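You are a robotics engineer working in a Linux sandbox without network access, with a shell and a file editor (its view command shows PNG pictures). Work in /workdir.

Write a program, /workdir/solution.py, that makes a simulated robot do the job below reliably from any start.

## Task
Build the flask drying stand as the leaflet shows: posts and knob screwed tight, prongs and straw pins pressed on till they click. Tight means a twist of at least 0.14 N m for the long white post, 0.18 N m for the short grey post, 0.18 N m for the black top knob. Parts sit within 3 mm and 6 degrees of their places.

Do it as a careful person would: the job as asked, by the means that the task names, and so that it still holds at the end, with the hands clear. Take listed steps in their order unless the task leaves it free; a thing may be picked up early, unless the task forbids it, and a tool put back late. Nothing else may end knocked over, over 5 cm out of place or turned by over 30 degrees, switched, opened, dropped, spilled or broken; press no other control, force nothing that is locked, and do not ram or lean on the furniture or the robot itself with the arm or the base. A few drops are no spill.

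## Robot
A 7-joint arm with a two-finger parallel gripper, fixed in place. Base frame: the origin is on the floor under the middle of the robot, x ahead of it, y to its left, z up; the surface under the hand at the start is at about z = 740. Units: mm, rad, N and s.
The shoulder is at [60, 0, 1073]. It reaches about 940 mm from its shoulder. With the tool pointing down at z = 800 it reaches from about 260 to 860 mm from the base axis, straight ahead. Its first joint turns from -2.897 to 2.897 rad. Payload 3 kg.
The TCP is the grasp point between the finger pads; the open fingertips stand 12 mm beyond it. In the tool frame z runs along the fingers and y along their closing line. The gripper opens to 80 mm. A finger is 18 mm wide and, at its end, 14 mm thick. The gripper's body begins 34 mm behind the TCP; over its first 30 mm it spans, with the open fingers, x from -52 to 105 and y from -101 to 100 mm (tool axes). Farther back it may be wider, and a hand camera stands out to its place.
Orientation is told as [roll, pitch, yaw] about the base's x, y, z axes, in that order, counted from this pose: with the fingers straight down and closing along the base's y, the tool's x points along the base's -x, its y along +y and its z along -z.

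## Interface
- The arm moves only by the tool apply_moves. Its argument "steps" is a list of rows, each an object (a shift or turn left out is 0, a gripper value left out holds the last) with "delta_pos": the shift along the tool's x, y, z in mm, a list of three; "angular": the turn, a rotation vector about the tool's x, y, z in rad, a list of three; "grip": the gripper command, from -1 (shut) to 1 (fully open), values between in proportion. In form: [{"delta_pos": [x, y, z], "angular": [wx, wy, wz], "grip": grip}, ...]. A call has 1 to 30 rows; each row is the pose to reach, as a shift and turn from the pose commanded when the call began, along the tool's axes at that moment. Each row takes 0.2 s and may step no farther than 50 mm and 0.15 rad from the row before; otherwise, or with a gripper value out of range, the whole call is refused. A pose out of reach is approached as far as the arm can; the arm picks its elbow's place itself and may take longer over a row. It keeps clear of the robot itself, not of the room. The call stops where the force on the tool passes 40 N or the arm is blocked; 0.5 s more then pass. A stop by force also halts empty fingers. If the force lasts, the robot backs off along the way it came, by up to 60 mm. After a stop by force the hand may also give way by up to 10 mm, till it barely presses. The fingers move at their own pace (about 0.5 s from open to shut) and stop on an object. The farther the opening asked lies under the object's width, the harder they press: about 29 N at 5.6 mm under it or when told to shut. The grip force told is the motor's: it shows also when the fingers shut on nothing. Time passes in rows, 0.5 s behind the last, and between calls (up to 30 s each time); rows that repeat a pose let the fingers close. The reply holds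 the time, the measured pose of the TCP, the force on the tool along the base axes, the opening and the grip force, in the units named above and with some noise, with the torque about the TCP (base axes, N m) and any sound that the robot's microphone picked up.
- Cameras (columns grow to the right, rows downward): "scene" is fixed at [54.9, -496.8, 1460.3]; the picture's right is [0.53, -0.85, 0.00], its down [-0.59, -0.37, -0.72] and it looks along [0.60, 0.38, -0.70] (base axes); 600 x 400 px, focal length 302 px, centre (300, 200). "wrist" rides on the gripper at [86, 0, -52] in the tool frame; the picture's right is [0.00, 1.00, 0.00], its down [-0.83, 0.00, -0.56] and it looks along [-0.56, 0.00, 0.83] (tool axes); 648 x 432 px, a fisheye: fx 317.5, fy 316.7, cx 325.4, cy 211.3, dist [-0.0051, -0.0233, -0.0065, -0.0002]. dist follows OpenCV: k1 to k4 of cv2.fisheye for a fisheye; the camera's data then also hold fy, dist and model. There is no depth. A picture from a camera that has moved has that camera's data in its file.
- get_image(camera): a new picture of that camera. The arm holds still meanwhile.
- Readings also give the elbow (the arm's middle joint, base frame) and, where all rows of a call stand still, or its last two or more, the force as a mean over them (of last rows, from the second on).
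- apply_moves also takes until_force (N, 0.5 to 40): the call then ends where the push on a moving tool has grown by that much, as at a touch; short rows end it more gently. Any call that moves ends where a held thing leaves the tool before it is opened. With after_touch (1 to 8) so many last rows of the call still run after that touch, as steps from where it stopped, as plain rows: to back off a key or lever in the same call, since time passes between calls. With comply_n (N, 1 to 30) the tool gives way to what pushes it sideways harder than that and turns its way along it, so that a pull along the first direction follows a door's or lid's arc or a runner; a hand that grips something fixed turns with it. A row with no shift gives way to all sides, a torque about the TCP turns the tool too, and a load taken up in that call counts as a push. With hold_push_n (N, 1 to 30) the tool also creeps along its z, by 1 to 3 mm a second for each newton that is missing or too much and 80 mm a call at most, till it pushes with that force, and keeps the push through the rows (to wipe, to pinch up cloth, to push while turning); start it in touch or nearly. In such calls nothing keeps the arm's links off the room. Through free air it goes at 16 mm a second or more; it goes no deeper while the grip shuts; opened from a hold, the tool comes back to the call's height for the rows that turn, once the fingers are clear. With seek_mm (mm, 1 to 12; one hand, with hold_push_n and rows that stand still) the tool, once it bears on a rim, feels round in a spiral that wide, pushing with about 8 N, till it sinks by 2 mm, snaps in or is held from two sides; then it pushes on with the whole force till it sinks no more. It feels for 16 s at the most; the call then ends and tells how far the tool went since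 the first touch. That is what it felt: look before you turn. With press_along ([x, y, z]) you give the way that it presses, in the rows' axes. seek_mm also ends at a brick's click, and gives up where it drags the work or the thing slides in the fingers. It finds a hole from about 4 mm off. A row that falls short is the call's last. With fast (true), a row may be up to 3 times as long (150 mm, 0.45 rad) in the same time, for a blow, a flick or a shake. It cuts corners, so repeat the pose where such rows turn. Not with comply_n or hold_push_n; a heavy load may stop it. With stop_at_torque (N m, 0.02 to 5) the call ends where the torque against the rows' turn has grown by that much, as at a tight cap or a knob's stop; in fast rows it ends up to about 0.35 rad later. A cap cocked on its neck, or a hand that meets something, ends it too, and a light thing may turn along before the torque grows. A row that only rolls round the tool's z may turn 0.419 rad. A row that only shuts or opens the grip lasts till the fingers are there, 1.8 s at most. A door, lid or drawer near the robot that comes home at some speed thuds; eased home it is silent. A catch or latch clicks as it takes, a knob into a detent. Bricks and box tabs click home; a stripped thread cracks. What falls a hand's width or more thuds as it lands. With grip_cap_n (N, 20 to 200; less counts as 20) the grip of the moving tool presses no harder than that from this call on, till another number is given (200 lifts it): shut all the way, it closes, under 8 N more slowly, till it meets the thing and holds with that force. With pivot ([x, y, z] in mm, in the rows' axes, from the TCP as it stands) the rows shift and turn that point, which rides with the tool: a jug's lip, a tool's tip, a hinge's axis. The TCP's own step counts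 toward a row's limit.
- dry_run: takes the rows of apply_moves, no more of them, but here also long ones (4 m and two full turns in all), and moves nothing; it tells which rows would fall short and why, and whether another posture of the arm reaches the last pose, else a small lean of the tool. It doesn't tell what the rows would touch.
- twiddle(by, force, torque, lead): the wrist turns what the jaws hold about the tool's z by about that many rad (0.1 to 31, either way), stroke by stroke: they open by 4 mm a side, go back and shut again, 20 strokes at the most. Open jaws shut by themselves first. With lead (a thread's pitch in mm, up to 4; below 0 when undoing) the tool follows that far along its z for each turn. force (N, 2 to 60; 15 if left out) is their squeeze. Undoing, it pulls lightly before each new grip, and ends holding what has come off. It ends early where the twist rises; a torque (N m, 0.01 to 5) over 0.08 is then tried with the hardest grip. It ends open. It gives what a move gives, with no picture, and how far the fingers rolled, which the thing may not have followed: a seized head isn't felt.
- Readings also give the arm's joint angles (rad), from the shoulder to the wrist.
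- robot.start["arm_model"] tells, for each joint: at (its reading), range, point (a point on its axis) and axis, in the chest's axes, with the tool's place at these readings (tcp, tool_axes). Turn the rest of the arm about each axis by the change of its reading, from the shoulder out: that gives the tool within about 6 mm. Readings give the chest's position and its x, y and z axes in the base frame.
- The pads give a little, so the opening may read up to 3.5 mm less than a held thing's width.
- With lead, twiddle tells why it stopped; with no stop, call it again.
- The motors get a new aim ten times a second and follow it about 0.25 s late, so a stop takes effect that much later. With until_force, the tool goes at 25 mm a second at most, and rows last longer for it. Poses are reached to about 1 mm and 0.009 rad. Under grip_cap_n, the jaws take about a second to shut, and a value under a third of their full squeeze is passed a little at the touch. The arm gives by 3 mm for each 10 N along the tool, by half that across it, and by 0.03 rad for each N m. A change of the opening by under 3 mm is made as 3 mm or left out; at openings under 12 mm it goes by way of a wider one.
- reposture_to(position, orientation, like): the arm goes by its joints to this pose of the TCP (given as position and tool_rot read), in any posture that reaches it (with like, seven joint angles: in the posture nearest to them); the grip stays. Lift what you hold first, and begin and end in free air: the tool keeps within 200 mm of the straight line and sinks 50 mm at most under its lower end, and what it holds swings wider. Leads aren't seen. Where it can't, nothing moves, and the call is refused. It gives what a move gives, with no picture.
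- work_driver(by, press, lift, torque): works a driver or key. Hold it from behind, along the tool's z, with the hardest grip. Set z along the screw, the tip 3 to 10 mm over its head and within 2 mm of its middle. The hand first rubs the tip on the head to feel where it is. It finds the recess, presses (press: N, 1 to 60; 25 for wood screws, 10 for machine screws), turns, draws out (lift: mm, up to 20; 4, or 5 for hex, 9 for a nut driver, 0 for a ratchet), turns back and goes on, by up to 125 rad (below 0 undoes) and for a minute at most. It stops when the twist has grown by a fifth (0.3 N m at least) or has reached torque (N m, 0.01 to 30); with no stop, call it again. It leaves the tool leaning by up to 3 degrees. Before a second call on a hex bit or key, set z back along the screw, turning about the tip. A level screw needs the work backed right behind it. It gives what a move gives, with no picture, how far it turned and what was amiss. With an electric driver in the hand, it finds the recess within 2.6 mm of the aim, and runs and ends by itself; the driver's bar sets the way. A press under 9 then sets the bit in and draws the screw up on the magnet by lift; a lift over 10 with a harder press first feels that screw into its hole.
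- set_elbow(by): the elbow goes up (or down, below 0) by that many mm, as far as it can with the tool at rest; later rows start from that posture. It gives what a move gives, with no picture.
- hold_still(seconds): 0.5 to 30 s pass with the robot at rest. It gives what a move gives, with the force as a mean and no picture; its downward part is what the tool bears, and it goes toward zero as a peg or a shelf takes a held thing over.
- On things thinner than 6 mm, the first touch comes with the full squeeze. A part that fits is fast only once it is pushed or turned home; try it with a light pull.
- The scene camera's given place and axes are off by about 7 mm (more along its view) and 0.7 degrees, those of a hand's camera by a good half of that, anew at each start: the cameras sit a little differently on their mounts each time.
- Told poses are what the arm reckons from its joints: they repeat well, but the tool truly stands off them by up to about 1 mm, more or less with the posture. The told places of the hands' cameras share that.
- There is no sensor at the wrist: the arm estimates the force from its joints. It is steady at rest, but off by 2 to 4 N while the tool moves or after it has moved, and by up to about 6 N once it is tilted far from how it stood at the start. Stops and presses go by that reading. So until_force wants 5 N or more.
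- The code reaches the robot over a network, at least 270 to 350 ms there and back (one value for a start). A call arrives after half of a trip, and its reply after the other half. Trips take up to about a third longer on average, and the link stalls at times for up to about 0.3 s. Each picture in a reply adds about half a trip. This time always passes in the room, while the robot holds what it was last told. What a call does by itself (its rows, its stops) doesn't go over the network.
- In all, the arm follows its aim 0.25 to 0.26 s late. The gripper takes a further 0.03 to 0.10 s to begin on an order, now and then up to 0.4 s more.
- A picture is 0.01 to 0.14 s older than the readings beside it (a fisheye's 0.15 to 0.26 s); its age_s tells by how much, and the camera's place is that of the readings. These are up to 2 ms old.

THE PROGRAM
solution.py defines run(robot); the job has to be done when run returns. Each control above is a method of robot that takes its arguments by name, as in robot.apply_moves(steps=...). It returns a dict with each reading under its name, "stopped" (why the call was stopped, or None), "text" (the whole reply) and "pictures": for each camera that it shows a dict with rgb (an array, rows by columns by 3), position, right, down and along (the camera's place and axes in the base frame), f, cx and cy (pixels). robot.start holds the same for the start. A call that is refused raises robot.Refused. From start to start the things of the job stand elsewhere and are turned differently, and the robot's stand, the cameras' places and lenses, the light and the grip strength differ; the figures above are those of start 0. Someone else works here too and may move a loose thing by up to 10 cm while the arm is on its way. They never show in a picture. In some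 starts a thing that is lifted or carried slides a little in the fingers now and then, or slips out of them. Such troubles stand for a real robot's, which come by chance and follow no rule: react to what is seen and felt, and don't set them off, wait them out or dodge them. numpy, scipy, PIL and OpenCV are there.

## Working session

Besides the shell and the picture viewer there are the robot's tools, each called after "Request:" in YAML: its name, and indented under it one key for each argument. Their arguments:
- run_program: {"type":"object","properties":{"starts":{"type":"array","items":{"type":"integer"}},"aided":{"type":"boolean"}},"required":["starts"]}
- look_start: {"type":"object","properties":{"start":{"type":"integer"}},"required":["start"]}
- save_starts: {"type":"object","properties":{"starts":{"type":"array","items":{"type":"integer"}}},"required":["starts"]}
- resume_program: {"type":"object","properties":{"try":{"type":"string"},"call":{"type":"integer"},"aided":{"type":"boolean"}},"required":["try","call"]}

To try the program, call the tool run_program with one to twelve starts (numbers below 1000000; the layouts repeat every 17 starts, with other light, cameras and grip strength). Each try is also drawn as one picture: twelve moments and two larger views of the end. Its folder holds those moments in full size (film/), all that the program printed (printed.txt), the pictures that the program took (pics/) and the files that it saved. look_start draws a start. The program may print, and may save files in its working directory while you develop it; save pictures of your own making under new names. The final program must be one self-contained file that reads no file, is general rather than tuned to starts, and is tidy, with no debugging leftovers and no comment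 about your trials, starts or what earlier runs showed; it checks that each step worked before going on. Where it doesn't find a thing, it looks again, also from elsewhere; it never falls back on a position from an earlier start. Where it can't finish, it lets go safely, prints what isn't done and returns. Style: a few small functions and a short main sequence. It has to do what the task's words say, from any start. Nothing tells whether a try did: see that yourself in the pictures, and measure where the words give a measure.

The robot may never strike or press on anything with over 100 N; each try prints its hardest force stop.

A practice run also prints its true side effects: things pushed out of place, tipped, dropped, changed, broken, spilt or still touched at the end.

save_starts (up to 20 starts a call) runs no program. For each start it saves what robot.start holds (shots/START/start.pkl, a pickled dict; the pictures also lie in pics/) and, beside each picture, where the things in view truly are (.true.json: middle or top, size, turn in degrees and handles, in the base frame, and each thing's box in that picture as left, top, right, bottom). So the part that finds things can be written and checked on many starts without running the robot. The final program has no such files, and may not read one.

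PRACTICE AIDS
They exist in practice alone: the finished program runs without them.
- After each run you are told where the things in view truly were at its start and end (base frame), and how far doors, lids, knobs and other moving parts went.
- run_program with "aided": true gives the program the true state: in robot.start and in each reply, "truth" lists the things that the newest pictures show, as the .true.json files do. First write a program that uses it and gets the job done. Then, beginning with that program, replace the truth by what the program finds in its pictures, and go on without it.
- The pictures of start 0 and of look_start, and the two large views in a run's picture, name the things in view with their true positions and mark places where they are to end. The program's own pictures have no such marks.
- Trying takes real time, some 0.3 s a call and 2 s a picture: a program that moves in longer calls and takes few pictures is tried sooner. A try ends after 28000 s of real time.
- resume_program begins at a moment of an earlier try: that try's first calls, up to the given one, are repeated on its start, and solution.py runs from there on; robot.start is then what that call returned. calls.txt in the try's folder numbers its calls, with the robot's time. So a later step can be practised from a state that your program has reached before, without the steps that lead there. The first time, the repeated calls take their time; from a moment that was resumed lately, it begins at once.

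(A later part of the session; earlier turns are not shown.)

```bash
cd /workdir && cat src/b_vision.py
```

```text
# ---------------------------------------------------------------- seeing

OPPONENTS = np.array([[1, 0, 0], [-1, -1, 1], [0, 1, 0]], np.float32)    # red - green, blue - green, green


class View:
    """One picture of the wrist camera, with the pixels that are free to look through."""

    def __init__(self, picture, tool, opening, mount):
        self.light = cv2.GaussianBlur(picture["rgb"].astype(np.float32), (0, 0), 0.7) + 12
        self.colour = np.log(self.light) @ OPPONENTS
        self.centre = np.array([picture["cx"], picture["cy"]])
        self.focal = np.array([picture["f"], picture["fy"]])
        self.dist = np.r_[np.asarray(picture["dist"])[::-1], 1]
        self.told = np.eye(4)
        self.told[:3, :3] = Rotation.from_matrix(np.c_[picture["right"], picture["down"], picture["along"]]).as_matrix()
        self.told[:3, 3] = picture["position"]
        self.tool = tool
        self.set_mount(mount)
        rows, columns = np.indices(self.light.shape[:2])
        self.free = (np.hypot(columns - self.centre[0], rows - self.centre[1]) < self.focal[0]).astype(np.uint8)
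        self.free[[0, 1, -2, -1]] = 0
        self.hide(apply(tool, piece) for piece in fingers(opening + 2) + fingers(opening) + [PALM])
        self.past_fingers = self.free

    def set_mount(self, mount):
        self.inverse = np.linalg.inv(self.told @ frame(*mount))

    def project(self, points):
        local = apply(self.inverse, points)
        radius = np.hypot(local[..., 0], local[..., 1]) + 1e-9
        angle = np.minimum(np.arctan2(radius, local[..., 2]), 1.3)
        scale = angle * np.polyval(self.dist, angle ** 2) / radius
        return self.centre + self.focal * local[..., :2] * scale[..., None]

    def sight(self, point):
        """A frame at the point, with x along the line of sight."""
        x, y, z = point - np.linalg.inv(self.inverse)[:3, 3]
        return frame(*point, np.arctan2(y, x), np.arctan2(-z, np.hypot(x, y)))

    def read(self, image, pixels):
        flat = pixels.reshape(-1, pixels.shape[-2], 2).astype(np.float32)
        return cv2.remap(image, flat, None, cv2.INTER_LINEAR).reshape(pixels.shape[:-1] + image.shape[2:])

    def flatten(self, points):
        local = apply(self.inverse, points)
        return local[:, :2] / np.maximum(local[:, 2:], 1.0)

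    def rim(self, piece, spacing):
        """Points all round the silhouette of a convex piece, so many pixels apart, and the way along it."""
        corners = piece[cv2.convexHull(self.flatten(piece).astype(np.float32), returnPoints=False).ravel()]
        corners = np.vstack([corners, corners[:1]])
        run = np.r_[0, np.cumsum(np.linalg.norm(np.diff(self.project(corners), axis=0), axis=1) + 1e-9)]
        stops = np.linspace(0, run[-1], max(8, int(run[-1] / spacing)) * 2 + 1)[1::2]
        side = np.searchsorted(run, stops) - 1
        along = corners[side + 1] - corners[side]
        return corners[side] + along * ((stops - run[side]) / np.diff(run)[side])[:, None], along

    def covers(self, piece, points):
        hull = cv2.convexHull(self.flatten(piece).astype(np.float32))[:, 0]
        edge = np.roll(hull, -1, 0) - hull
        offset = self.flatten(points)[:, None] - hull
        inward = (edge[:, 0] * offset[..., 1] - edge[:, 1] * offset[..., 0]) / (np.hypot(*edge.T) + 1e-12)
        return inward.min(1) > -0.003

    def hide(self, pieces):
        for piece in pieces:
            polygon = np.round(self.project(self.rim(piece, 3)[0])).astype(np.int32)
            cv2.fillPoly(self.free, [polygon], 0)

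    def look_past(self, things):
        """Leaves these things, and no others, out of the free pixels."""
        self.free = self.past_fingers.copy()
        self.hide(piece for thing in things for piece in thing.pieces())

    def outline(self, thing, spacing=3, marks=True):
        """The visible edge points of a thing, their outward normals in the picture, and which belong to marks."""
        pieces = thing.pieces()
        if not self.read(self.free, self.project(pieces[0])[None]).any():
            return np.zeros((0, 3)), np.zeros((0, 2)), np.zeros(0, bool)
        marks = [apply(thing.frame, mark) for mark in thing.kind.marks if marks]
        found = []
        for piece in pieces[:len(thing.kind.body)] + marks:
            points, along = self.rim(piece, spacing)
            is_mark = any(piece is mark for mark in marks)
            others = [] if is_mark else [other for other in pieces if other is not piece]
            keep = ~np.any([self.covers(other, points) for other in others] + [np.zeros(len(points))], 0)
            found.append(np.c_[points, along, np.full(len(points), is_mark)][keep])
        points, along, is_mark = np.hsplit(np.vstack(found), [3, 6])
        pixels = self.project(points)
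        normals = (self.project(points + 1e-3 * along) - pixels)[:, ::-1] * [1, -1]
        normals /= np.linalg.norm(normals, axis=1)[:, None] + 1e-12
        keep = self.read(self.free, np.stack([pixels + 2 * normals, pixels - 2 * normals])).all(0)
        return points[keep], normals[keep], is_mark[keep, 0] > 0

    def step(self, pixels, normals, outside, inside):
        """The change of colour from so many pixels outside an edge to so many inside it."""
        return self.read(self.colour, pixels - inside * normals) - self.read(self.colour, pixels + outside * normals)


def any_edge(step, kind):
    """How plainly a change of colour shows an edge."""
    return np.linalg.norm(step * [4, 4, 1], axis=-1)


def table_edge(step, kind):
    """The same against the table, which is bluer than everything on it and brighter than the dark parts."""
    return step @ np.float32([2.5, -2.5, -0.4 * (kind.colour in ("grey", "black"))])


def plainness(step, is_mark, cue, kind):
    return np.where(is_mark, -step[..., 2], cue(step, kind))


def scores(thing, views, motions, cue, slack):
    """For each motion of the thing, the share of its outline that lies within slack (mm) of an edge."""
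    found = []
    for view in views:
        gap = max(1.5, slack * view.focal[0] / np.linalg.norm(apply(view.inverse, thing.at)))
        points, normals, is_mark = view.outline(thing, max(3, gap), marks=slack < 1.5)
        if len(points):
            step = view.step(view.project(apply(motions, points)), normals, gap, gap)
            found.append(np.tanh(plainness(step, is_mark, cue, thing.kind) / 0.3))
    return np.hstack(found + [np.zeros((len(motions), 4))]).mean(1)


def quality(thing, views, cue=table_edge):
    return scores(thing, views, np.eye(4)[None], cue, 0)[0]


def search(thing, views, spans, pivot=None, cue=table_edge):
    """Moves the thing to its best match within spans (x, y, z, yaw, pitch, roll) about the pivot frame."""
    spans = np.array(spans, float)
    while spans[:3].max() > 2:
        about = frame(*thing.at) if pivot is None else pivot
        motions = about @ frames(grid(*[np.linspace(-s, s, 9) if s else [0] for s in spans])) @ np.linalg.inv(about)
        thing.frame = motions[np.argmax(scores(thing, views, motions, cue, spans[:3].max() / 6))] @ thing.frame
        spans /= 3


def edges_near(view, thing, reach):
    """For each outline point, the best edge within so many pixels: (points, normals, pixels, weights)."""
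    points, normals, is_mark = view.outline(thing, 2)
    if not len(points):
        return points, normals, normals, np.zeros(0)
    offsets = np.arange(-reach - 0.75, reach + 0.8, 0.25)
    pixels = view.project(points)
    across = view.read(view.light, pixels + offsets[:, None, None] * normals)
    power = plainness((across[:-6] - across[6:]) / (across.mean(0) + 1) @ OPPONENTS, is_mark, any_edge, thing.kind)
    offsets = offsets[3:-3]
    best = np.argmax(power * np.exp(-0.3 * (offsets[:, None] / reach) ** 2), 0)
    weights = np.clip(power[best, np.arange(len(best))] / 0.3, 0, 1) * (np.abs(offsets[best]) < reach)
    return points, normals, pixels + offsets[best, None] * normals, weights


def misses(view, edges, motion):
    points, normals, pixels, weights = edges
    return ((view.project(apply(motion, points)) - pixels) * normals).sum(1) * weights


def solve(residuals, scale):
    """Robust least squares, with a weak pull toward zero; scale is each unknown's likely size."""
    scale = np.array(scale, float)
    return scale * least_squares(lambda q: np.r_[residuals(q * scale), 0.3 * q], 0 * scale, loss="soft_l1", f_scale=0.4).x


def refine(thing, views, spans, pivot=None):
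    """Fits the outline to the nearest edges to a fraction of a pixel."""
    for reach in (3, 2):
        about = frame(*thing.at) if pivot is None else pivot
        edges = [edges_near(view, thing, reach) for view in views]

        def motion(shift):
            return about @ frame(*shift) @ np.linalg.inv(about)

        best = solve(lambda shift: np.hstack([misses(v, e, motion(shift)) for v, e in zip(views, edges)]), spans)
        thing.frame = motion(best) @ thing.frame


def on_table(kind, span):
    """Spans for a thing that can only slide and turn on the table."""
    size = np.abs(np.vstack(kind.body)[:, :2]).max()
    return span, span, 0, min(0.4, span / size) if kind.period else 0, 0, 0


def locate(thing, views, span):
    """Sharpens the place of a thing that is known to within span; tells whether it shows there."""
    search(thing, views, on_table(thing.kind, span), cue=any_edge)
    refine(thing, views, on_table(thing.kind, 3))
    return quality(thing, views, any_edge) > 0.6


def calibrate(base, views):
    """Finds how the camera truly sits on its mount from views of the base and the pads, and corrects the base."""
    sightings = [(view, kind) for view in views for kind in (BASE, PADS)]
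    for rough in (True, False):
        found = []
        for view, kind in sightings:
            view.free = view.past_fingers if kind is BASE else np.ones_like(view.free)
            thing = Thing(kind, base.frame if kind is BASE else view.tool)
            if rough:
                search(thing, [view], (12, 12, 12, 0, 0, 0) if kind is BASE else (7, 7, 7, 0, 0, 0), cue=any_edge)
                refine(thing, [view], (3, 3, 3, 0.02, 0.02, 0.02))
            found.append((edges_near(view, thing, 2), np.linalg.inv(thing.frame)))

        def residuals(unknown):
            for view in views:
                view.set_mount(unknown[:6])
            moved = base.frame @ frame(*unknown[6:])
            return np.hstack([misses(view, edges, (moved if kind is BASE else view.tool) @ back)
                              for (view, kind), (edges, back) in zip(sightings, found)])

        best = solve(residuals, (4, 4, 4, 0.01, 0.01, 0.01, 4, 4, 2, 0.02))
        residuals(best)
        base.frame = base.frame @ frame(*best[6:])
    return best[:6]


class TableMap:
    """How much the views show each place of a plane just above the table to differ from it."""

    xs, ys = np.arange(240, 1040, 3.0), np.arange(-740, 740, 3.0)

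    def __init__(self, views, height):
        points = grid(self.xs, self.ys, [TABLE + height]).reshape(len(self.xs), -1, 3)
        self.layers = [(view, view.project(points)) for view in views]
        contrast = self.contrast(BASE)
        areas = ndimage.label(ndimage.binary_opening((contrast < 0.37) & (contrast != 0), iterations=4))[0]
        bare = np.argwhere(areas == 1 + np.bincount(areas.ravel())[1:].argmax())[:, ::-1].astype(np.int32)
        self.inland = 3 * ndimage.distance_transform_edt(cv2.fillConvexPoly(0 * contrast, cv2.convexHull(bare), 1))

    def contrast(self, kind):
        total = seen = 0
        for view, pixels in self.layers:
            free = view.read(view.free, pixels) > 0
            layer = view.read(table_edge(view.colour, kind), pixels)
            total = total + free * (layer - np.percentile(layer[free], 30))
            seen = seen + free
        return (total / np.maximum(seen, 1)).astype(np.float32)

    def spots(self, kind):
        """Places where a patch of about this kind's size stands out from its surroundings, the plainest first."""
        contrast, radius = self.contrast(kind), kind.radius
        inner, smooth = (cv2.GaussianBlur(contrast, (0, 0), radius * k / 3) for k in (0.45, 0.2))
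        ring = lathe(((1.3 * radius + 9) / 3, 0))[::3, :2].round()
        lift = inner - np.percentile([ndimage.shift(smooth, way, order=0, mode="nearest") for way in ring], 70, 0)
        i, j = np.nonzero((lift == ndimage.maximum_filter(lift, int(radius / 2) | 1)) & (lift > 0.06) & (self.inland > 20))
        return [(self.xs[i[k]], self.ys[j[k]]) for k in np.argsort(-lift[i, j])]


def colour_of(thing, views):
    """The colour that the thing shows against the table, or None if too little of it is in view."""
    outlines = [(view, *view.outline(thing.as_part(), marks=False)) for view in views]
    steps = [view.step(view.project(points), normals, 7, 2.5) for view, points, normals, _ in outlines if len(points)]
    if sum(map(len, steps)) > 25:
        step = np.median(np.vstack(steps), 0)
        return min(COLOURS, key=lambda name: np.linalg.norm((step - COLOURS[name]) * [1, 1, 0.22]))


def shows(thing, views):
    """Whether the views show this very thing here."""
    return quality(thing, views, any_edge) > 0.7 and colour_of(thing, views) == thing.kind.colour and merit(thing, views) > 0.3


def merit(thing, views):
    """How exactly the outline fits, for choosing among guesses that are much alike."""
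    found = [(view, edges_near(view, thing, 2.5)) for view in views]
    errors = np.hstack([np.abs(misses(view, edges, np.eye(4))) + np.maximum(2 - 4 * edges[3], 0) for view, edges in found])
    return quality(thing, views) + quality(thing, views, any_edge) - np.minimum(np.r_[errors, 2], 2).mean()


def best_guess(guesses, views, span):
    for guess in guesses:
        search(guess, views, on_table(guess.kind, span))
    best = sorted(guesses, key=lambda guess: quality(guess, views) + quality(guess, views, any_edge))[-3:]
    for guess in best:
        refine(guess, views, on_table(guess.kind, 3))
    return max(best, key=lambda guess: merit(guess, views))


def guess_at(spot, kind, views):
    """The best fit of a kind near a spot on the table, whichever way it is turned."""
    span = max(0.8 * kind.radius, 22 if kind.upright else 16)
    yaws = np.arange(0, kind.period, 1.4 * on_table(kind, span)[3]) if kind.period else [0]
    return best_guess([Thing(kind, frame(*spot, TABLE, yaw)) for yaw in yaws], views, span)


def find_parts(table, views, known, wanted, may_lie):
    """Looks all over the table for the wanted kinds, each as often as it is listed."""
    found = []
    for kind in filter(wanted.count, PARTS):
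        for view in views:
            view.look_past(known + found)
        poses = [kind, FALLEN[kind]] if may_lie and kind in FALLEN else [kind]
        guesses = [guess_at(spot, pose, views) for spot in table.spots(kind)[:6 if kind.radius > 40 else 14] for pose in poses]
        taken = []
        for guess in sorted(guesses, key=lambda guess: -merit(guess, views)):
            if shows(guess, views) and all(np.linalg.norm(guess.at - other.at) > 20 for other in found + taken):
                taken.append(guess)
        found += taken[:wanted.count(kind)]
    return found
```

```bash
cd /workdir && cat src/c_reach.py src/d_arm.py
```

```text
# ---------------------------------------------------------------- reach and room

REACH = 713.0          # from the shoulder to the wrist
TIGHT, ROOMY = 6.0, 16.0
UPWARD = np.array([[0, 0, z, 0, 0] for z in (0, 15, 30, 60, 90, 120)], float)


def unit(vectors):
    return vectors / np.linalg.norm(vectors, axis=-1, keepdims=True)


def azimuth(points):
    return np.arctan2(points[..., 1] - SHOULDER[1], points[..., 0] - SHOULDER[0])


def limbs(poses):
    """Where the elbow and the wrist are, the wrist's hinge axis and its bend, for each pose."""
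    along = (frames(poses) @ FINGERS_DOWN)[:, :3, 2]
    flange = poses[:, :3] - 207 * along - SHOULDER
    hinge = unit(np.cross(along, flange))
    wrist = flange - 88 * np.cross(hinge, along)
    span = np.minimum(np.linalg.norm(wrist, axis=1), 719)[:, None]
    ahead = unit(wrist)
    up = unit([0, 0, 1] - ahead * ahead[:, 2:])
    part = (span ** 2 + 326.6 ** 2 - 392.8 ** 2) / (2 * span)
    elbow = part * ahead + np.sqrt(np.maximum(326.6 ** 2 - part ** 2, 0)) * up
    forearm = unit(unit(wrist - elbow) - 0.21 * up)
    bend = np.arctan2((np.cross(along, forearm) * hinge).sum(1), (along * forearm).sum(1))
    return elbow + SHOULDER, wrist + SHOULDER, hinge, bend


def attainable(poses):
    _, wrist, hinge, bend = limbs(poses)
    span, roll = np.linalg.norm(wrist - SHOULDER, axis=1), azimuth(wrist) - poses[:, 3]
    inward, sideways = np.sin(poses[:, 4]) * [np.cos(roll), np.sin(roll)]
    unflipped = np.cross(hinge, unit(wrist - SHOULDER))[:, 2] > 0.5
    return ((span > 260) & (span < REACH) & (roll > -3.35) & (roll < 1.7) & (inward < 0.45) & (np.abs(sideways) < 0.45)
            & unflipped & (bend > np.where(np.abs(sideways) < 0.15, -0.35, 0.25)))


def within_reach(poses):
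    """The poses, each drawn toward the robot as far as is needed."""
    poses = np.array(poses, float)
    for _ in range(3):
        wrist = limbs(poses)[1] - SHOULDER
        poses[:, :2] -= np.maximum(np.linalg.norm(wrist, axis=1) - REACH, 0)[:, None] * unit(wrist[:, :2])
    return poses


def between(start, end, stride):
    """Poses on the straight way to the end, at most stride apart; a stride of 42 also turns 0.13 rad."""
    count = max(np.linalg.norm(end[:3] - start[:3]), 323 * np.linalg.norm(end[3:] - start[3:])) / stride
    return np.linspace(start, end, int(count) + 2)[1:]


@lru_cache
def hand_skin(opening):
    return np.vstack([skin(HOUSING, 9), skin(fingers(opening), 5)])


class Room:
    """Tells how much air there is between the arm and some things on the table."""

    def __init__(self, things):
        points = np.vstack([apply(thing.frame, thing.kind.skin) for thing in things])
        self.tree, self.top = cKDTree(points, balanced_tree=False), points[:, 2].max()

    def distances(self, points, limit):
        found = np.full(points.shape[:-1], float(limit))
        near = points[..., 2] < self.top + limit
        found[near] = np.minimum(self.tree.query(points[near], distance_upper_bound=limit)[0], limit)
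        return found

    def gaps(self, poses, load):
        """The least gap at each pose, for the forearm and for the points of load in the tool's frame."""
        elbow, wrist, hinge, _ = limbs(poses)
        balls = np.stack([wrist + share * (elbow - wrist) + side * hinge
                          for share, side in product((0, 0.15, 0.3, 0.45, 0.7, 1), (-45, 0, 45))], 1)
        points = apply(frames(poses) @ FINGERS_DOWN, load)
        gaps = np.minimum(self.distances(points, 25).min(1), self.distances(balls, 90).min(1) - 65)
        return np.where(points[..., 2].min(1) > TABLE + 1, gaps, 0)

    def gaps_along(self, poses, way, load):
        swept = within_reach((poses[:, None] + way).reshape(-1, 5))
        return self.gaps(swept, load).reshape(len(poses), -1).min(1)

    def ranked(self, poses, way, opening):
        """The poses that the arm can take and leave along the way, as (gap, pose) with the best first."""
        poses = poses[attainable(poses) & attainable(poses + way[1])] if len(poses) else poses
        if not len(poses):
            return []
        gaps = self.gaps_along(poses, way, hand_skin(opening))
        order = np.argsort(1.5 * np.abs(poses[:, 3] - azimuth(poses)) - gaps)
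        return [(gaps[k], poses[k]) for k in order if gaps[k] >= TIGHT]

    def route(self, start, end, load):
        """Up, across and down, as low as it can be done with air to spare."""
        for height in np.arange(max(start[2], end[2], TABLE + 60), 1250, 25):
            first, last = (np.r_[pose[:2], height, pose[3:]] for pose in (start, end))
            across = within_reach(np.vstack([first, between(first, last, 20)]))
            lowest = apply(frames(across) @ FINGERS_DOWN, load)[..., 2].min()
            if lowest > TABLE + 20 and self.gaps(across, load).min() >= ROOMY:
                return first, last
        raise Trouble("no free way for the arm")


# ---------------------------------------------------------------- choosing how to take and place a part

STYLES = [(sign * pitch, 0) for pitch in (0, 0.08, 0.16, 0.3, 0.45, 0.6, 0.78, 0.95) for sign in (1, -1)][1:] + [(0.78, 6), (0.95, 7)]
YAWS = np.radians(np.arange(-100, 200, 10))


def opening_for(kind):
    return kind.width + 18


def grips(thing, style, yaws):
    """Tool poses that take the thing in a style: a pitch, and how far short of it the tool stays."""
    pitch, short = style
    point = apply(thing.frame, thing.kind.grip)
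    depth = max(12 * np.cos(pitch) + 9 * abs(np.sin(pitch)), 12)
    if point[2] < TABLE + 25:
        point[2] = max(point[2] - 12, TABLE + 2) + depth
    return np.array([[*point + short * np.array([np.cos(yaw), np.sin(yaw), 0]), yaw, pitch] for yaw in yaws])


def holding(hold, point, yaws):
    """Tool poses that stand a held thing upright on a point; hold is its frame in the tool's."""
    poses = grid([0], [0], [0], yaws, [np.arctan2(hold[0, 2], -hold[2, 2])])
    lowest = TABLE + 5 - apply(tool_frame(poses[0]), np.vstack(HOUSING))[:, 2].min()
    poses[:, :3] = point - apply(frames(poses) @ FINGERS_DOWN, hold[None, :3, 3])[:, 0]
    poses[:, 2] = np.maximum(poses[:, 2], lowest)
    return poses


def yaws_for(hold, goal, period):
    """The tool's yaws that give a held thing the goal's heading."""
    if not period:
        return azimuth(goal[:3, 3]) + YAWS
    level = tool_frame(holding(hold, np.zeros(3), [0])[0]) @ hold
    return wrap(heading(goal) - heading(level), period) + period * np.arange(-2, 3)


@dataclass
class Move:
    thing: Thing
    style: tuple
    pick: np.ndarray
    place: np.ndarray
    way: np.ndarray
    gap: float

    def passes(self, place):
        """Whether the hand or the forearm comes over this place on the table."""
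        _, wrist, _, _ = limbs(np.array([self.pick, self.place]))
        return np.linalg.norm(np.vstack([wrist[:, :2], self.pick[:2], self.place[:2]]) - place[:2, 3], axis=1).min() < 160

    def hindered_by(self, other):
        room, hand = Room([other]), hand_skin(opening_for(self.thing.kind))
        return min(room.gaps_along(self.pick[None], UPWARD, hand), room.gaps_along(self.place[None], self.way, hand)) < 12


def placings(held, goals, room, period=0, way=UPWARD):
    """The best (gap, pose) for standing a held thing on the first of the goals that has room, in a list; or an empty list."""
    found = (room.ranked(holding(held.frame, goal[:3, 3], yaws_for(held.frame, goal, period)), way, opening_for(held.kind))
             for goal in goals)
    return next(filter(None, found), [])[:1]


def plan_stand_up(thing, room, goals, goal_room):
    """Takes a fallen part with the hand leaning toward its top, to stand it up with the hand leaning the other way."""
    style, part = (-0.5, 0), thing.as_part()
    picks = grips(thing, style, heading(thing.frame) + 2 * np.pi * np.arange(-1, 2))
    for pick_gap, pick in room.ranked(picks, UPWARD, opening_for(part.kind)):
        for gap, place in placings(Thing(part.kind, np.linalg.inv(tool_frame(pick)) @ part.frame), goals, goal_room):
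            return Move(thing, style, pick, place, UPWARD, min(pick_gap, gap))


def plan_move(thing, room, goals, goal_room, period, way, styles):
    """The straightest grip, and the first of the goals, that leave the arm enough room; or None."""
    kind, moves = thing.kind, []
    yaws = heading(thing.frame) + np.pi * np.arange(-2, 3) if kind is TRAY or kind.upright else azimuth(thing.at) + YAWS
    for style in styles:
        for pick_gap, pick in room.ranked(grips(thing, style, yaws), UPWARD, opening_for(kind))[:None if period else 1]:
            held = Thing(kind, np.linalg.inv(tool_frame(pick)) @ thing.frame)
            for gap, place in placings(held, goals, goal_room, period, way):
                moves.append(Move(thing, style, pick, place, way, min(pick_gap, gap)))
        if any(move.gap >= 9 for move in moves):
            break
    return max(moves, key=lambda move: move.gap - 5 * abs(move.style[0]) - 0.7 * abs(move.place[3]), default=None)


# ---------------------------------------------------------------- the arm

GIVE = 0.45            # how far the arm's aim sinks for each newton that it pushes


class Arm:
    """The robot, moved by tool poses, with its latest readings and what it holds."""

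    def __init__(self, robot):
        self.robot = robot
        self.opening = 80.0
        self.mount = np.zeros(6)
        self.offset = np.zeros(3)       # what the told positions have too much
        self.held = None        # a Thing, with its frame in the tool's
        self.clicked = False
        self.note(robot.start, np.eye(4))

    def note(self, reply, aim):
        """Takes in the readings. Rows count from the aim, unless the tool has clearly ended elsewhere."""
        self.reply = reply
        position, (roll, pitch, yaw) = reply["position"] - self.offset, reply["tool_rot"]
        self.tool = frame(*position, yaw, pitch, roll) @ FINGERS_DOWN
        off = np.abs(self.tool - aim) > [0.012, 0.012, 0.012, 0.9]
        off[:3, :3] = off[:3, :3].any()
        self.aim, self.on_aim = np.where(off, self.tool, aim), not off.any()
        near = azimuth(self.tool[:3, 3]) - reply["joint angles"][6]
        self.pose = np.r_[position, near + wrap(yaw - near), pitch]
        self.clicked |= "heard: snap" in reply["text"]

    def rows(self, rows, **limits):
        """Runs rows of (shift, turn) in the tool's axes; tells why they stopped, if they did."""
        grip = self.opening / 40 - 1
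        steps = [{"delta_pos": list(map(float, row[:3])), "angular": list(map(float, row[3:])), "grip": grip} for row in rows]
        last = frame(*rows[-1][:3])
        last[:3, :3] = Rotation.from_rotvec(rows[-1][3:]).as_matrix()
        self.note(self.robot.apply_moves(steps=steps, **limits), self.aim @ last)
        if self.held and self.reply["grip_width"] < 1.2:
            kind, self.held = self.held.kind, None
            raise Trouble(f"the {kind.name} slipped out of the fingers")
        return self.reply["stopped"]

    def follow(self, poses, **limits):
        for first in range(0, len(poses), 22):
            moves = np.linalg.inv(self.aim) @ frames(poses[first:first + 22]) @ FINGERS_DOWN
            stopped = self.rows(np.c_[moves[:, :3, 3], Rotation.from_matrix(moves[:, :3, :3]).as_rotvec()], **limits)
            if stopped:
                return stopped

    def move(self, *corners, stride=42):
        """Goes through free air from corner to corner."""
        ends = np.vstack([self.pose, *corners])
        legs = [np.vstack([between(a, b, stride), b]) for a, b in zip(ends, ends[1:])]
        poses = within_reach(np.vstack(legs))
        for _ in range(2):
            if self.follow(poses):
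                raise Trouble("the arm met something on its way")
            if np.abs((self.pose - poses[-1]) / [8, 8, 8, 0.08, 0.08]).max() < 1:
                return
            poses = between(self.pose, poses[-1], stride)
        raise Trouble("the arm does not reach that far")

    def settle(self, pose):
        """Goes exactly to a pose close by."""
        for _ in range(3):
            self.move(pose, stride=12)
            if self.on_aim:
                break

    def travel(self, pose, room):
        load = hand_skin(max(self.opening, self.reply["grip_width"]) // 4 * 4 + 4)
        if self.held:
            load = np.vstack([load, apply(self.held.frame, self.held.kind.skin)])
        self.move(*room.route(self.pose, pose, load), pose)
        if abs(self.reply["joint angles"][2]) > 0.6 and not self.held:
            self.note(self.robot.set_elbow(by=100), self.aim)

    def advance(self, pose, force=10, stride=1.6):
        """Goes gently toward the pose, till it is there or a touch stops it twice at one place."""
        for _ in range(8):
            before = self.pose
            if not self.follow(between(before, pose, stride), until_force=force) or np.abs(self.pose - before).max() < 1.5:
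                break

    def jaws(self, opening):
        self.opening = opening
        self.rows(np.zeros((1, 6)))

    def grips(self, kind):
        return abs(self.reply["grip_width"] - (kind.width - 1.1)) < 2

    def release(self):
        kind, self.held = self.held.kind, None
        self.jaws(opening_for(kind))

    def press(self, force):
        """Pushes straight down and eases off again; tells how low the tool came."""
        up = self.tool[2, :3]
        self.rows(np.zeros((4, 6)), hold_push_n=force, press_along=list(map(float, -up)))
        lowest = self.pose[2]
        self.rows([np.r_[GIVE * force * up, 0, 0, 0]])
        return lowest

    def roll(self, by, lead=0.0, **limits):
        """Turns about the tool's own axis, following a thread of this lead."""
        turns = np.linspace(0, by, int(abs(by) / 0.4) + 2)[1:]
        return self.rows(np.outer(turns, [0, 0, lead / (2 * np.pi), 0, 0, 1]), **limits)

    def look(self):
        picture = self.robot.get_image(camera="wrist")["pictures"]["wrist"]
        return View(dict(picture, position=picture["position"] - self.offset), self.tool, self.reply["grip_width"], self.mount)
```

```bash
cd /workdir && cat src/e_bench.py src/f_steps.py
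```

```text
# ---------------------------------------------------------------- what is on the table

OVERVIEW = np.array([(500, 330, 1080, 0, 0.3), (520, 0, 1080, 0, 0.3), (500, -330, 1080, 0, 0.3),
                     (660, -330, 1080, 0, 0), (680, 0, 1080, 0, 0), (660, 330, 1080, 0, 0)])
ELSEWHERE = [(0, 0, 0, 0, 0), (50, 130, -20, 0.6, 0), (50, -130, -20, -0.6, 0)]
OVER_BASE = np.array([(-70, 0, 230, 0, -0.2), (0, 0, 230, 1.4, 0.15), (0, 0, 230, -1.4, 0.15), (0, 0, 185, 0, 0.3)])


class Bench:
    """The base, the leaflet, the loose parts and the steps that are done."""

    def __init__(self):
        self.base = self.leaflet = self.table = None
        self.loose, self.done = [], []

    def fitted(self, steps):
        return [Thing(step.kind, self.base.frame @ step.seat) for step in steps]

    def fixed(self):
        return [self.base, self.leaflet] + self.fitted(self.done)

    def without(self, thing=None):
        return [other for other in self.fixed() + self.loose if other is not thing]

    def in_lane(self, points):
        """Which points lie where the tray slides in."""
        u, v, _ = apply(np.linalg.inv(self.base.frame), points).T
        return (u > -240) & (u < -85) & (np.abs(v) < 72)

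    def free_places(self, thing, kind=None):
        """Frames on the table where the thing could wait, as it is or as another kind, the handiest first."""
        i, j = np.nonzero(self.table.inland[::8, ::8] > 140)
        points = np.c_[self.table.xs[8 * i], self.table.ys[8 * j], np.full(len(i), TABLE)]
        others = np.vstack([apply(other.frame, other.kind.skin) for other in self.without(thing)])
        air = cKDTree(others[:, :2]).query(points[:, :2])[0] - np.linalg.norm((kind or thing.kind).skin[:, :2], axis=1).max()
        u, v, _ = apply(np.linalg.inv(self.base.frame), points).T
        radius, way = np.linalg.norm((points - SHOULDER)[:, :2], axis=1), np.linalg.norm(points - thing.at, axis=1)
        cost = 0.3 * way + 2 * np.maximum(75 - air, 0) + 4 * np.maximum(radius - 730, 0) + 2 * np.maximum(380 - radius, 0)
        usable = (air > 25) & (way > 40) & (points[:, 0] > 330) & (np.abs(v) > np.where(u < -200, 150, 240))
        return [frame(*points[k], azimuth(points[k])) for k in np.argsort(cost) if usable[k]]

    def confirm(self, view, target=None):
        """Checks that the loose parts near the camera are where they were, and sharpens the target's place."""
        for thing in sorted(self.loose, key=lambda thing: thing is not target):
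            if np.linalg.norm(apply(view.inverse, thing.at)) > 420 and thing is not target:
                continue
            view.look_past(self.without(thing))
            hidden = len(view.outline(thing)[0]) < (10 if thing is target else 30)
            if not hidden and not locate(thing if thing is target else Thing(thing.kind, thing.frame), [view], 7):
                raise Trouble(f"the {thing.kind.name} is not where it was")


def look_from(arm, poses):
    views = []
    for pose in poses:
        arm.move(pose)
        views.append(arm.look())
    return views


def find_base(arm, bench):
    """Finds the base and the leaflet, how the camera sits and how high the table is."""
    arm.jaws(80)
    views = []
    for shift in ELSEWHERE:
        views += look_from(arm, OVERVIEW + shift)
        guesses = [Thing(BASE, frame(*spot, TABLE)) for spot in TableMap(views, 38).spots(BASE)[:3]]
        bench.base = guesses and best_guess(guesses, views, 60)
        if guesses and quality(bench.base, views) > 0.3:
            break
    else:
        raise Trouble("the base is nowhere to be seen")
    arm.mount = calibrate(bench.base, views + look_from(arm, OVER_BASE + [*bench.base.at, 0, 0]))
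    for view in views:
        view.look_past([bench.base])
    bench.leaflet = best_guess([Thing(LEAFLET, bench.base.frame @ frame(145, v)) for v in (-60, 0, 60)], views, 50)
    arm.offset[2] = bench.base.at[2] - TABLE
    arm.note(arm.reply, frame(*-arm.offset) @ arm.aim)
    bench.base.at[2] = bench.leaflet.at[2] = TABLE


def take_stock(arm, bench):
    """Finds every part that is not yet fitted, from more places as long as one is missing."""
    wanted = [step.kind for step in STEPS if step not in bench.done]
    views = []
    arm.move(np.r_[arm.pose[:2], max(arm.pose[2], 1060), arm.pose[3:]])
    arm.jaws(80)
    for shift in ELSEWHERE:
        views += look_from(arm, OVERVIEW + shift)
        for view in views:
            view.look_past(bench.fitted(bench.done))
        locate(bench.base, views, 20)
        for view in views:
            view.look_past(bench.fixed())
        may_lie, bench.table = bool(bench.table), TableMap(views, 10)
        bench.loose = find_parts(bench.table, views, bench.fixed(), wanted, may_lie)
        if len(bench.loose) == len(wanted):
            break


# ---------------------------------------------------------------- moving parts about

def raised(pose, by):
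    return pose + [0, 0, by, 0, 0]


def pick_up(arm, bench, move):
    thing, pick = move.thing, move.pick
    arm.jaws(opening_for(thing.kind))
    arm.travel(raised(pick, 120), Room(bench.without()))
    for lift in (120, 45):
        if lift < 120:
            arm.move(raised(pick, lift), stride=20)
        before = heading(thing.frame)
        bench.confirm(arm.look(), thing)
        pick = grips(thing, move.style, [pick[3] + wrap(heading(thing.frame) - before)])[0]
    arm.move(raised(pick, 12), stride=12)
    arm.settle(pick)
    arm.jaws(0)
    hold = np.linalg.inv(arm.tool) @ thing.frame
    hold[1, 3] -= apply(hold, thing.kind.grip)[1]
    if not arm.grips(thing.kind):
        raise Trouble(f"the fingers did not get the {thing.kind.name}")
    bench.loose.remove(thing)
    arm.held = Thing(thing.kind, hold)
    arm.move(raised(pick, 15), stride=8)


def see_held(arm, view):
    """Corrects where the held part sits in the fingers; tells whether it sits well enough to be fitted."""
    view.look_past([])
    kind, taken, about = arm.held.kind, arm.tool @ arm.held.frame, frame(*arm.pose[:4])
    steady, slid = Thing(kind, taken), Thing(kind, frame(z=-8) @ taken)
    if kind.period:
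        search(steady, [view], on_table(kind, 3), about, any_edge)
        refine(steady, [view], on_table(kind, 1.5), about)
    else:
        refine(steady, [view], (0, 1.5, 1.5, 0, 0, 0), view.sight(steady.at))
    search(slid, [view], (2, 1, 9, 0, 0, 0), about, any_edge)
    refine(slid, [view], (1.5, 1, 3, 0.03 * bool(kind.period), 0.02, 0), about)
    seen = slid if quality(slid, [view], any_edge) > max(quality(steady, [view], any_edge) + 0.08, 0.65) else steady
    arm.held.frame = np.linalg.inv(arm.tool) @ seen.frame
    sunk = np.linalg.norm(seen.at - taken[:3, 3])
    return arm.grips(kind) and quality(seen, [view], any_edge) > 0.5 and sunk < (2.5 if kind is TRAY else 7)


def set_aside(arm, bench, place):
    """Stands the held part on the table."""
    arm.travel(raised(place, 30), Room(bench.without()))
    spot = apply(tool_frame(place), arm.held.at)
    see_held(arm, arm.look())
    place = holding(arm.held.frame, [*spot[:2], TABLE], [place[3]])[0]
    arm.move(raised(place, 15), stride=12)
    arm.advance(raised(place, -1))
    standing = arm.tool @ arm.held.frame
    bench.loose.append(Thing(arm.held.kind, frame(*standing[:2, 3], TABLE, heading(standing))))
    arm.release()
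    arm.move(raised(arm.pose, 30), stride=12)


def make_way(arm, bench, things, plan, waiting=()):
    """A move that plan finds for one of the things, after parking whatever hinders it; or None."""
    for _ in range(6 if len(waiting) < 3 else 0):
        move = next(filter(None, (plan(thing, Room(bench.without(thing))) for thing in things)), None)
        if move:
            return move
        move = next(filter(None, (plan(thing, Room(bench.fixed())) for thing in things)), None)
        hindering = [other for other in bench.loose if move and other is not move.thing and move.hindered_by(other)]
        if not hindering:
            return None
        park(arm, bench, hindering[0], (*waiting, move))
        things = [thing for thing in things if thing in bench.loose]


def park(arm, bench, thing, waiting=()):
    """Moves a part to a free place, out of the way of the moves that are waiting."""
    def plan(part, room):
        places = [place for place in bench.free_places(part) if not any(move.passes(place) for move in waiting)]
        period = part.kind.period if part.kind.upright else 0
        return plan_move(part, room, places, Room(bench.without(part)), period, UPWARD, STYLES)

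    move = make_way(arm, bench, [thing], plan, waiting)
    if not move:
        raise Trouble(f"the {thing.kind.name} cannot be reached")
    pick_up(arm, bench, move)
    set_aside(arm, bench, move.place)


def stand_up(arm, bench, thing):
    """Stands a fallen part up; one that lies awkwardly for that is laid down afresh instead."""
    def plan(part, room):
        return plan_stand_up(part, room, bench.free_places(part, part.kind.upright.kind), Room(bench.without(part)))

    move = make_way(arm, bench, [thing], plan)
    if move:
        pick_up(arm, bench, move)
        arm.held = arm.held.as_part()
        set_aside(arm, bench, move.place)
    elif thing in bench.loose:
        park(arm, bench, thing)


def clear_the_way(arm, bench):
    """Parks the parts that stand in the tray's way, or that the growing stand would shut in."""
    for thing in list(bench.loose):
        if thing.kind is TRAY or thing not in bench.loose:
            continue
        turn = max(k for k, step in enumerate(STEPS) if step.kind is thing.kind)
        later = Room([bench.base, bench.leaflet] + bench.fitted(STEPS[:turn]))
        picks = (later.ranked(grips(thing, style, azimuth(thing.at) + YAWS), UPWARD, opening_for(thing.kind)) for style in STYLES)
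        if bench.in_lane(apply(thing.frame, thing.kind.skin)).any() or not any(gap > 10 for found in picks for gap, _ in found):
            park(arm, bench, thing)


def fetch(arm, bench, step):
    """Picks up a part for the step in a grip that suits its seat; returns the tool's yaw at the seat."""
    def plan(part, room):
        return plan_move(part, room, [goal], room, step.kind.period, step.way(bench.base), styles)

    goal = bench.base.frame @ step.seat
    styles = [style for style in STYLES if abs(style[0]) <= step.lean and not style[1]]
    for _ in range(4):
        parts = sorted((thing for thing in bench.loose if thing.kind is step.kind), key=lambda t: np.linalg.norm(t.at - goal[:3, 3]))
        if not parts:
            raise Trouble(f"no {step.kind.name} is to be seen")
        move = make_way(arm, bench, parts, plan)
        if move:
            pick_up(arm, bench, move)
            return move.place[3]
        park(arm, bench, next(thing for thing in bench.loose if thing.kind is step.kind))
    raise Trouble(f"no grip on the {step.kind.name} suits its seat")


def seated(arm, bench, step, yaw):
    """The tool's pose, near this yaw, with the held part on its seat."""
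    goal = bench.base.frame @ step.seat
    if step.kind.period:
        yaw = min(yaws_for(arm.held.frame, goal, step.kind.period), key=lambda other: abs(other - yaw))
    return holding(arm.held.frame, goal[:3, 3], [yaw])[0]


def line_up(arm, bench, step, yaw):
    """Brings the held part just before its seat by sight; returns the tool's pose with the part seated."""
    entry = seated(arm, bench, step, yaw) + step.entry(bench.base)
    arm.travel(raised(entry, max(25, TABLE + 150 - entry[2])), Room(bench.without()))
    for close in (False, True):
        if close:
            arm.move(seated(arm, bench, step, yaw) + step.entry(bench.base), stride=14)
        view = arm.look()
        if not see_held(arm, view):
            raise Trouble(f"the {step.kind.name} slid in the fingers")
        view.look_past(bench.loose + bench.fitted(bench.done) + [Thing(step.kind, arm.tool @ arm.held.frame)])
        if step.kind is not TRAY and not locate(bench.base, [view], 7):
            raise Trouble("the base is not where it was")
    seat = seated(arm, bench, step, yaw)
    arm.settle(seat + step.entry(bench.base))
    return seat


# ---------------------------------------------------------------- fitting

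def engage(arm, step, seat, coax=0):
    """Lowers the part over its stud; where it lands on the rim, tries again a little to each side."""
    for k in range(18):
        aim = seat + np.sqrt(k) * np.array([np.cos(2.4 * k), np.sin(2.4 * k), 0, 0, 0])
        if k:
            arm.move(np.r_[arm.pose[:2], seat[2] + step.guide + 3, seat[3:]], stride=4)
            arm.settle(raised(aim, step.guide + 3))
        arm.advance(raised(aim, -1.5))
        if (arm.press(coax) if coax else arm.pose[2]) - seat[2] < step.guide - 3.5:
            return
    raise Trouble(f"the {step.kind.name} does not go on")


def slide_in(arm, step, seat):
    entry = arm.pose
    arm.advance(seat + 0.03 * (seat - entry), force=7, stride=4)
    if np.linalg.norm(arm.pose[:2] - seat[:2]) > 5:
        arm.move(entry, stride=10)
        raise Trouble("the tray does not go into its slot")


def put_on(arm, step, seat):
    engage(arm, step, seat)
    if arm.pose[2] - seat[2] > 1.5 and arm.press(10) - seat[2] > 3.5:
        raise Trouble(f"the {step.kind.name} sticks on its way down")


def push_on(arm, step, seat):
    engage(arm, step, seat, coax=16)
    if arm.press(24) - seat[2] > 3:
        raise Trouble(f"the {step.kind.name} does not go home")


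def click_on(arm, step, seat):
    arm.clicked = False
    engage(arm, step, seat)
    for force in (16, 22, 28, 32):
        if not arm.clicked:
            arm.press(force)
    if not arm.clicked:
        raise Trouble(f"the {step.kind.name} does not click")


def screw_on(arm, step, seat):
    """Turns the part home stroke by stroke, till two strokes in a row end on a firm twist."""
    engage(arm, step, seat, coax=6)
    axis, height, firm = (arm.tool @ arm.held.frame)[:2, 3], arm.pose[2], 0
    arm.release()
    arm.settle(np.r_[axis, height, arm.pose[3], 0])
    for stroke in range(16):
        arm.roll(-3.2 - arm.reply["joint angles"][6])
        arm.settle(np.r_[axis, max(height - 0.9 * stroke, seat[2]), arm.pose[3], 0])
        arm.jaws(0)
        if not arm.grips(step.kind):
            raise Trouble(f"the {step.kind.name} came off its thread")
        firm = firm + 1 if arm.roll(1.6 if firm else 4.7, lead=1.25, stop_at_torque=0.25) else 0
        if firm == 2:
            arm.roll(0.7)
        arm.jaws(opening_for(step.kind))
        if firm == 2:
            return
    raise Trouble(f"the {step.kind.name} does not get tight")


@dataclass(eq=False)
class Step:
    kind: Kind
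    seat: np.ndarray      # in the base's frame
    fit: object
    guide: float          # how far before its seat the part meets its stud or slot
    lean: float           # the most that the tool may lean while fitting it

    def entry(self, base):
        back = -base.frame[:3, 0] if self.fit is slide_in else np.array([0, 0, 1])
        return np.r_[(self.guide + 4) * back, 0, 0]

    def way(self, base):
        return np.vstack([np.outer((0.1, 0.5), self.entry(base)), self.entry(base) + UPWARD])


PRONGS = [(45, -112), (45, 112), (-45, -112), (-45, 112)]
STEPS = [Step(TRAY, frame(-29, 0, 10), slide_in, 114, 0.3),
         Step(LONG_POST, frame(40, 0, 38), screw_on, 12, 0),
         Step(DISH, frame(40, 0, 116), put_on, 32, 0.45),
         Step(GREY_POST, frame(40, 0, 136), screw_on, 12, 0),
         Step(HANGER, frame(40, 0, 188, 0.03), put_on, 32, 0.45),
         Step(KNOB, frame(40, 0, 208), screw_on, 12, 0),
         Step(CUP, frame(-50, 0, 38), put_on, 12, 0.6),
         *[Step(PIN, frame(-58, v, 38), click_on, 13, 0.45) for v in (-56, 56)],
         *[Step(PRONG, frame(u, v, 38), click_on, 13.5, 0.6) for u, v in PRONGS],
         *[Step(TIP, frame(u, v, 166), push_on, 11, 0.6) for u, v in PRONGS]]


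def carry_out(arm, bench, step):
    if step.kind is TRAY:
        clear_the_way(arm, bench)
    yaw = fetch(arm, bench, step)
    step.fit(arm, step, line_up(arm, bench, step, yaw))
    if arm.held:
        arm.release()
    bench.done.append(step)
    arm.move(raised(arm.pose, 55), stride=20)


def recover(arm, bench):
    """Frees the hand, standing a held part on the table, and lifts it clear."""
    if not arm.held:
        arm.jaws(max(arm.opening, min(arm.reply["grip_width"] + 18, 80)))
    arm.move(raised(arm.pose, 55), stride=20)
    if arm.held:
        goals = bench.free_places(Thing(arm.held.kind, arm.tool @ arm.held.frame))
        places = placings(arm.held, goals, Room(bench.without()))
        if not places:
            raise Trouble(f"there is no room to put the {arm.held.kind.name} down")
        set_aside(arm, bench, places[0][1])


def get_ready(arm, bench):
    """Frees the hand, finds the loose parts and stands up any that have fallen over."""
    recover(arm, bench)
    for _ in range(8):
        take_stock(arm, bench)
        lying = [thing for thing in bench.loose if thing.kind.upright]
        if not lying:
            return
        stand_up(arm, bench, lying[0])
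    raise Trouble("a part keeps falling over")


def build(arm, bench):
    """Carries out the steps in order; after any trouble it frees the hand and looks afresh."""
    find_base(arm, bench)
    setbacks = 0
    while len(bench.done) < len(STEPS) and setbacks < 5:
        try:
            if setbacks or not bench.table:
                get_ready(arm, bench)
            carry_out(arm, bench, STEPS[len(bench.done)])
            setbacks = 0
        except Trouble as trouble:
            print(f"Setback: {trouble}.")
            setbacks += 1


def withdraw(arm, bench):
    for _ in range(3):
        try:
            recover(arm, bench)
            return arm.move(np.r_[arm.pose[:2], 1060, arm.pose[3:]], OVERVIEW[1])
        except Trouble as trouble:
            print(f"Setback: {trouble}.")


def run(robot):
    arm, bench = Arm(robot), Bench()
    try:
        build(arm, bench)
    except (Trouble, robot.Refused) as trouble:
        print(f"Stopped: {trouble}.")
    withdraw(arm, bench)
    left = [step.kind.name for step in STEPS if step not in bench.done]
    print(f"Not done: {', '.join(left)}." if left else "The stand is built.")
```

```bash
cd /workdir && cat src/z_dev.py; ls tmp; cat tmp/sub.py; cat tmp/lg; cat tmp/t15.py
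```

```text
# DEV ONLY
import time as _time, traceback as _tb
_log = open("log.txt", "w"); _state = {"n": 0, "pics": 0}
np.set_printoptions(precision=2, suppress=True, linewidth=200)
def LOG(*a):
    print(f"[{_state['n']:4d} p{_state['pics']:3d} t{_state.get('t', 0):6.1f}]", *a, file=_log); _log.flush()
LAST = [None]
class _Spy:
    def __init__(self, robot): self._r = robot; self.start = robot.start; self.Refused = robot.Refused
    def __getattr__(self, name):
        f = getattr(self._r, name)
        def call(**k):
            r = f(**k); LAST[0] = r; _state['n'] += 1; _state['t'] = r.get('time', _state.get('t', 0))
            if name == 'get_image': _state['pics'] += 1; LOG('    pic')
            else:
                heard = r['text'][r['text'].find('heard'):].split('\n')[0] if 'heard' in r['text'] else ''
                LOG('    ', name[:5], len(k.get('steps', [])), {a: b for a, b in k.items() if a not in ('steps', 'press_along')} or '', np.array(r['position']), np.array(r['tool_rot']), 'F', np.array(r['force']).round(0), 'Tz', r['wrist_torque'][2], 'w', r['grip_width'], 'j', np.array(r['joint angles'])[[2, 4, 5, 6]], r['stopped'] or '', heard)
            return r
        return call
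def _wrap(name, show):
    f = globals()[name]
    def g(*a, **k):
        LOG('>', name, show(*a, **k))
        try: r = f(*a, **k)
        except Trouble as e: LOG('!', name, e); raise
        if name in ('see_held', 'line_up', 'fetch'): LOG('<', name, r, a[0].held.frame[:3, 3] if a[0].held else '')
        if name == 'take_stock':
            LOG('< base', a[1].base.at, heading(a[1].base.frame), 'leaflet', a[1].leaflet.at, 'mount', a[0].mount, a[0].offset)
            for t in a[1].loose: LOG('<  ', t.kind.name, 'LYING' * bool(t.kind.upright), t.at, round(heading(t.frame), 2))
        if name == 'carry_out': a[0].look()
        if name == 'line_up': LOG('< base', a[1].base.at, round(heading(a[1].base.frame), 4))
        return r
    globals()[name] = g
_wrap('carry_out', lambda arm, b, s: (STEPS.index(s), s.kind.name))
_wrap('pick_up', lambda arm, b, m: (m.thing.kind.name, m.thing.at, m.style, m.pick, m.place, round(m.gap)))
for _n in ('set_aside', 'see_held', 'line_up', 'engage', 'recover', 'take_stock', 'fetch', 'stand_up'):
    _wrap(_n, lambda *a, **k: '')
import pickle as _pk
_B = []; _snaps = []
_binit = Bench.__init__
def _bi(self): _binit(self); _B.append(self)
Bench.__init__ = _bi
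_look = Arm.look
def _lk(self):
    import sys
    v = _look(self); b = _B[0]; fr = sys._getframe(1)
    dump = lambda ts: [(t.kind.name + '_' * bool(t.kind.upright), t.frame.copy()) for t in ts if t]
    tgt = fr.f_locals.get('thing')
    _snaps.append(dict(pic=_state['pics'], by=fr.f_code.co_name, tool=self.tool.copy(), w=self.reply['grip_width'], mount=self.mount.copy(), offset=self.offset.copy(), held=dump([self.held]),
                       fixed=dump(b.fixed() if b.leaflet else []), loose=dump(b.loose), target=b.loose.index(tgt) if tgt in b.loose else None, done=len(b.done)))
    _pk.dump(_snaps, open('snaps.pkl', 'wb'))
    return v
Arm.look = _lk
_confirm = Bench.confirm
def _cf(self, view, target=None):
    try: _confirm(self, view, target)
    except Trouble as e:
        LOG('! confirm', e)
        if not LENIENT: raise
    if target: LOG('< target', target.at, round(heading(target.frame), 3))
Bench.confirm = _cf
LENIENT = False
_run = run
def run(robot):
    try: _run(_Spy(robot))
    except Exception: LOG(_tb.format_exc()); print('CRASH')
    LOG('cpu', _time.process_time())
R11.pkl
a.png
b.png
ba.pkl
ba.py
ba_out.pkl
before
cal0.npy
cal0.pkl
cal1.pkl
crop.py
det.pkl
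dv.py
e1.py
e2.py
e3.py
in1.npy
in10.npy
in11.npy
in12.npy
in2.npy
in3.npy
in4.npy
in5.npy
in6.npy
in7.npy
in8.npy
in9.npy
lg
m0.npy
m1.npy
m1.py
m10.npy
m11.npy
m12.npy
m2.npy
m2.py
m3.npy
m4.npy
m5.npy
m6.npy
m7.npy
m8.npy
m9.npy
mont.py
o1.txt
o2.txt
ov.py
p0.png
p1.png
p10.png
p11.png
p12.png
p13.png
p14.png
p15.png
p2.png
p3.png
p4.png
p5.png
p6.png
p7.png
p8.png
p9.png
pk0.pkl
pk1.pkl
pm.py
sc0.png
sc1.png
sc2.png
st.py
sub.py
t1.py
t10.py
t11.py
t12.py
t13.py
t14.py
t15.py
t16.py
t17.py
t18.py
t19.py
t2.py
t20.py
t21.py
t22.py
t23.py
t24.py
t25.py
t26.py
t27.py
t28.py
t29.py
t3.py
t30.py
t31.py
t32.py
t33.py
t34.py
t35.py
t4.py
t5.py
t6.py
t7.py
t8.py
t9.py
w1.pkl
w10.pkl
w11.pkl
w12.pkl
w2.pkl
w3.pkl
w4.pkl
w5.pkl
w6.pkl
w7.pkl
w8.pkl
w9.pkl
wr0.png
wr1.png
wr2.png
x_drop.py
x_elbow.py
x_screw.py
x_settle.py
x_touch.py
def sub(p,*pairs):
    p='/workdir/src/'+p; s=open(p).read()
    for a,b in pairs:
        assert s.count(a)==1,(p,a,s.count(a))
        s=s.replace(a,b)
    open(p,'w').write(s)
#!/bin/bash
# lg run_start pattern after [occurrence]
f=/workdir/runs/$1/log.txt; n=$(grep -n -- "$2" $f | sed -n "${4:-1}p" | cut -d: -f1); sed -n "$n,$((n+$3))p" $f | sed -E 's/ +/ /g; s/array//g; s/stopped in row ([0-9]+): the force on the tool changed.*as the tool got/TOUCH\1/; s/stopped in row ([0-9]+): the torque grew.*measured one/TORQUE\1/' | cut -c1-${W:-190}
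from dv import *
import time,collections
# re-run take_stock's detection on the view sets of recorded runs: t15.py first|later runs
def sets(run):
    SN=pickle.load(open(f'/workdir/runs/{run}/snaps.pkl','rb')); G=[]
    for a,b in zip(SN,SN[1:]+[None]):
        if a['by']=='look_from': G.append(a['pic'])
        if G and (b is None or b['by']!='look_from'):
            if b: yield G,b['pic']
            G=[]
for run in sys.argv[2:]:
    for n,(G,nx) in enumerate(sets(run)):
        if (n==0)!=(sys.argv[1]=='first') or n>2: continue
        G=G[10:16] if n==0 and run not in CAL else G[:6]
        S=list(snaps(run,pics=G+[nx])); nxt=S[-1]; views=[s['view'] for s in S[:6]]
        for v in views: v.look_past(nxt['fixed'])
        wanted=[s.kind for s in STEPS[nxt['done']:]]; t0=time.time()
        F=find_parts(TableMap(views,10),views,nxt['fixed'],wanted,n>0)
        d=[min([np.linalg.norm(f.at-t.at) for t in nxt['loose'] if t.kind is f.kind]+[99]) for f in F]
        miss=collections.Counter(k.name for k in wanted)-collections.Counter(f.kind.name for f in F)
        print(run,G[0],len(wanted),len(F),round(time.time()-t0),dict(miss),[(f.kind.name,bool(f.kind.upright),f.at.round()) for f,x in zip(F,d) if x>5],flush=True)
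```

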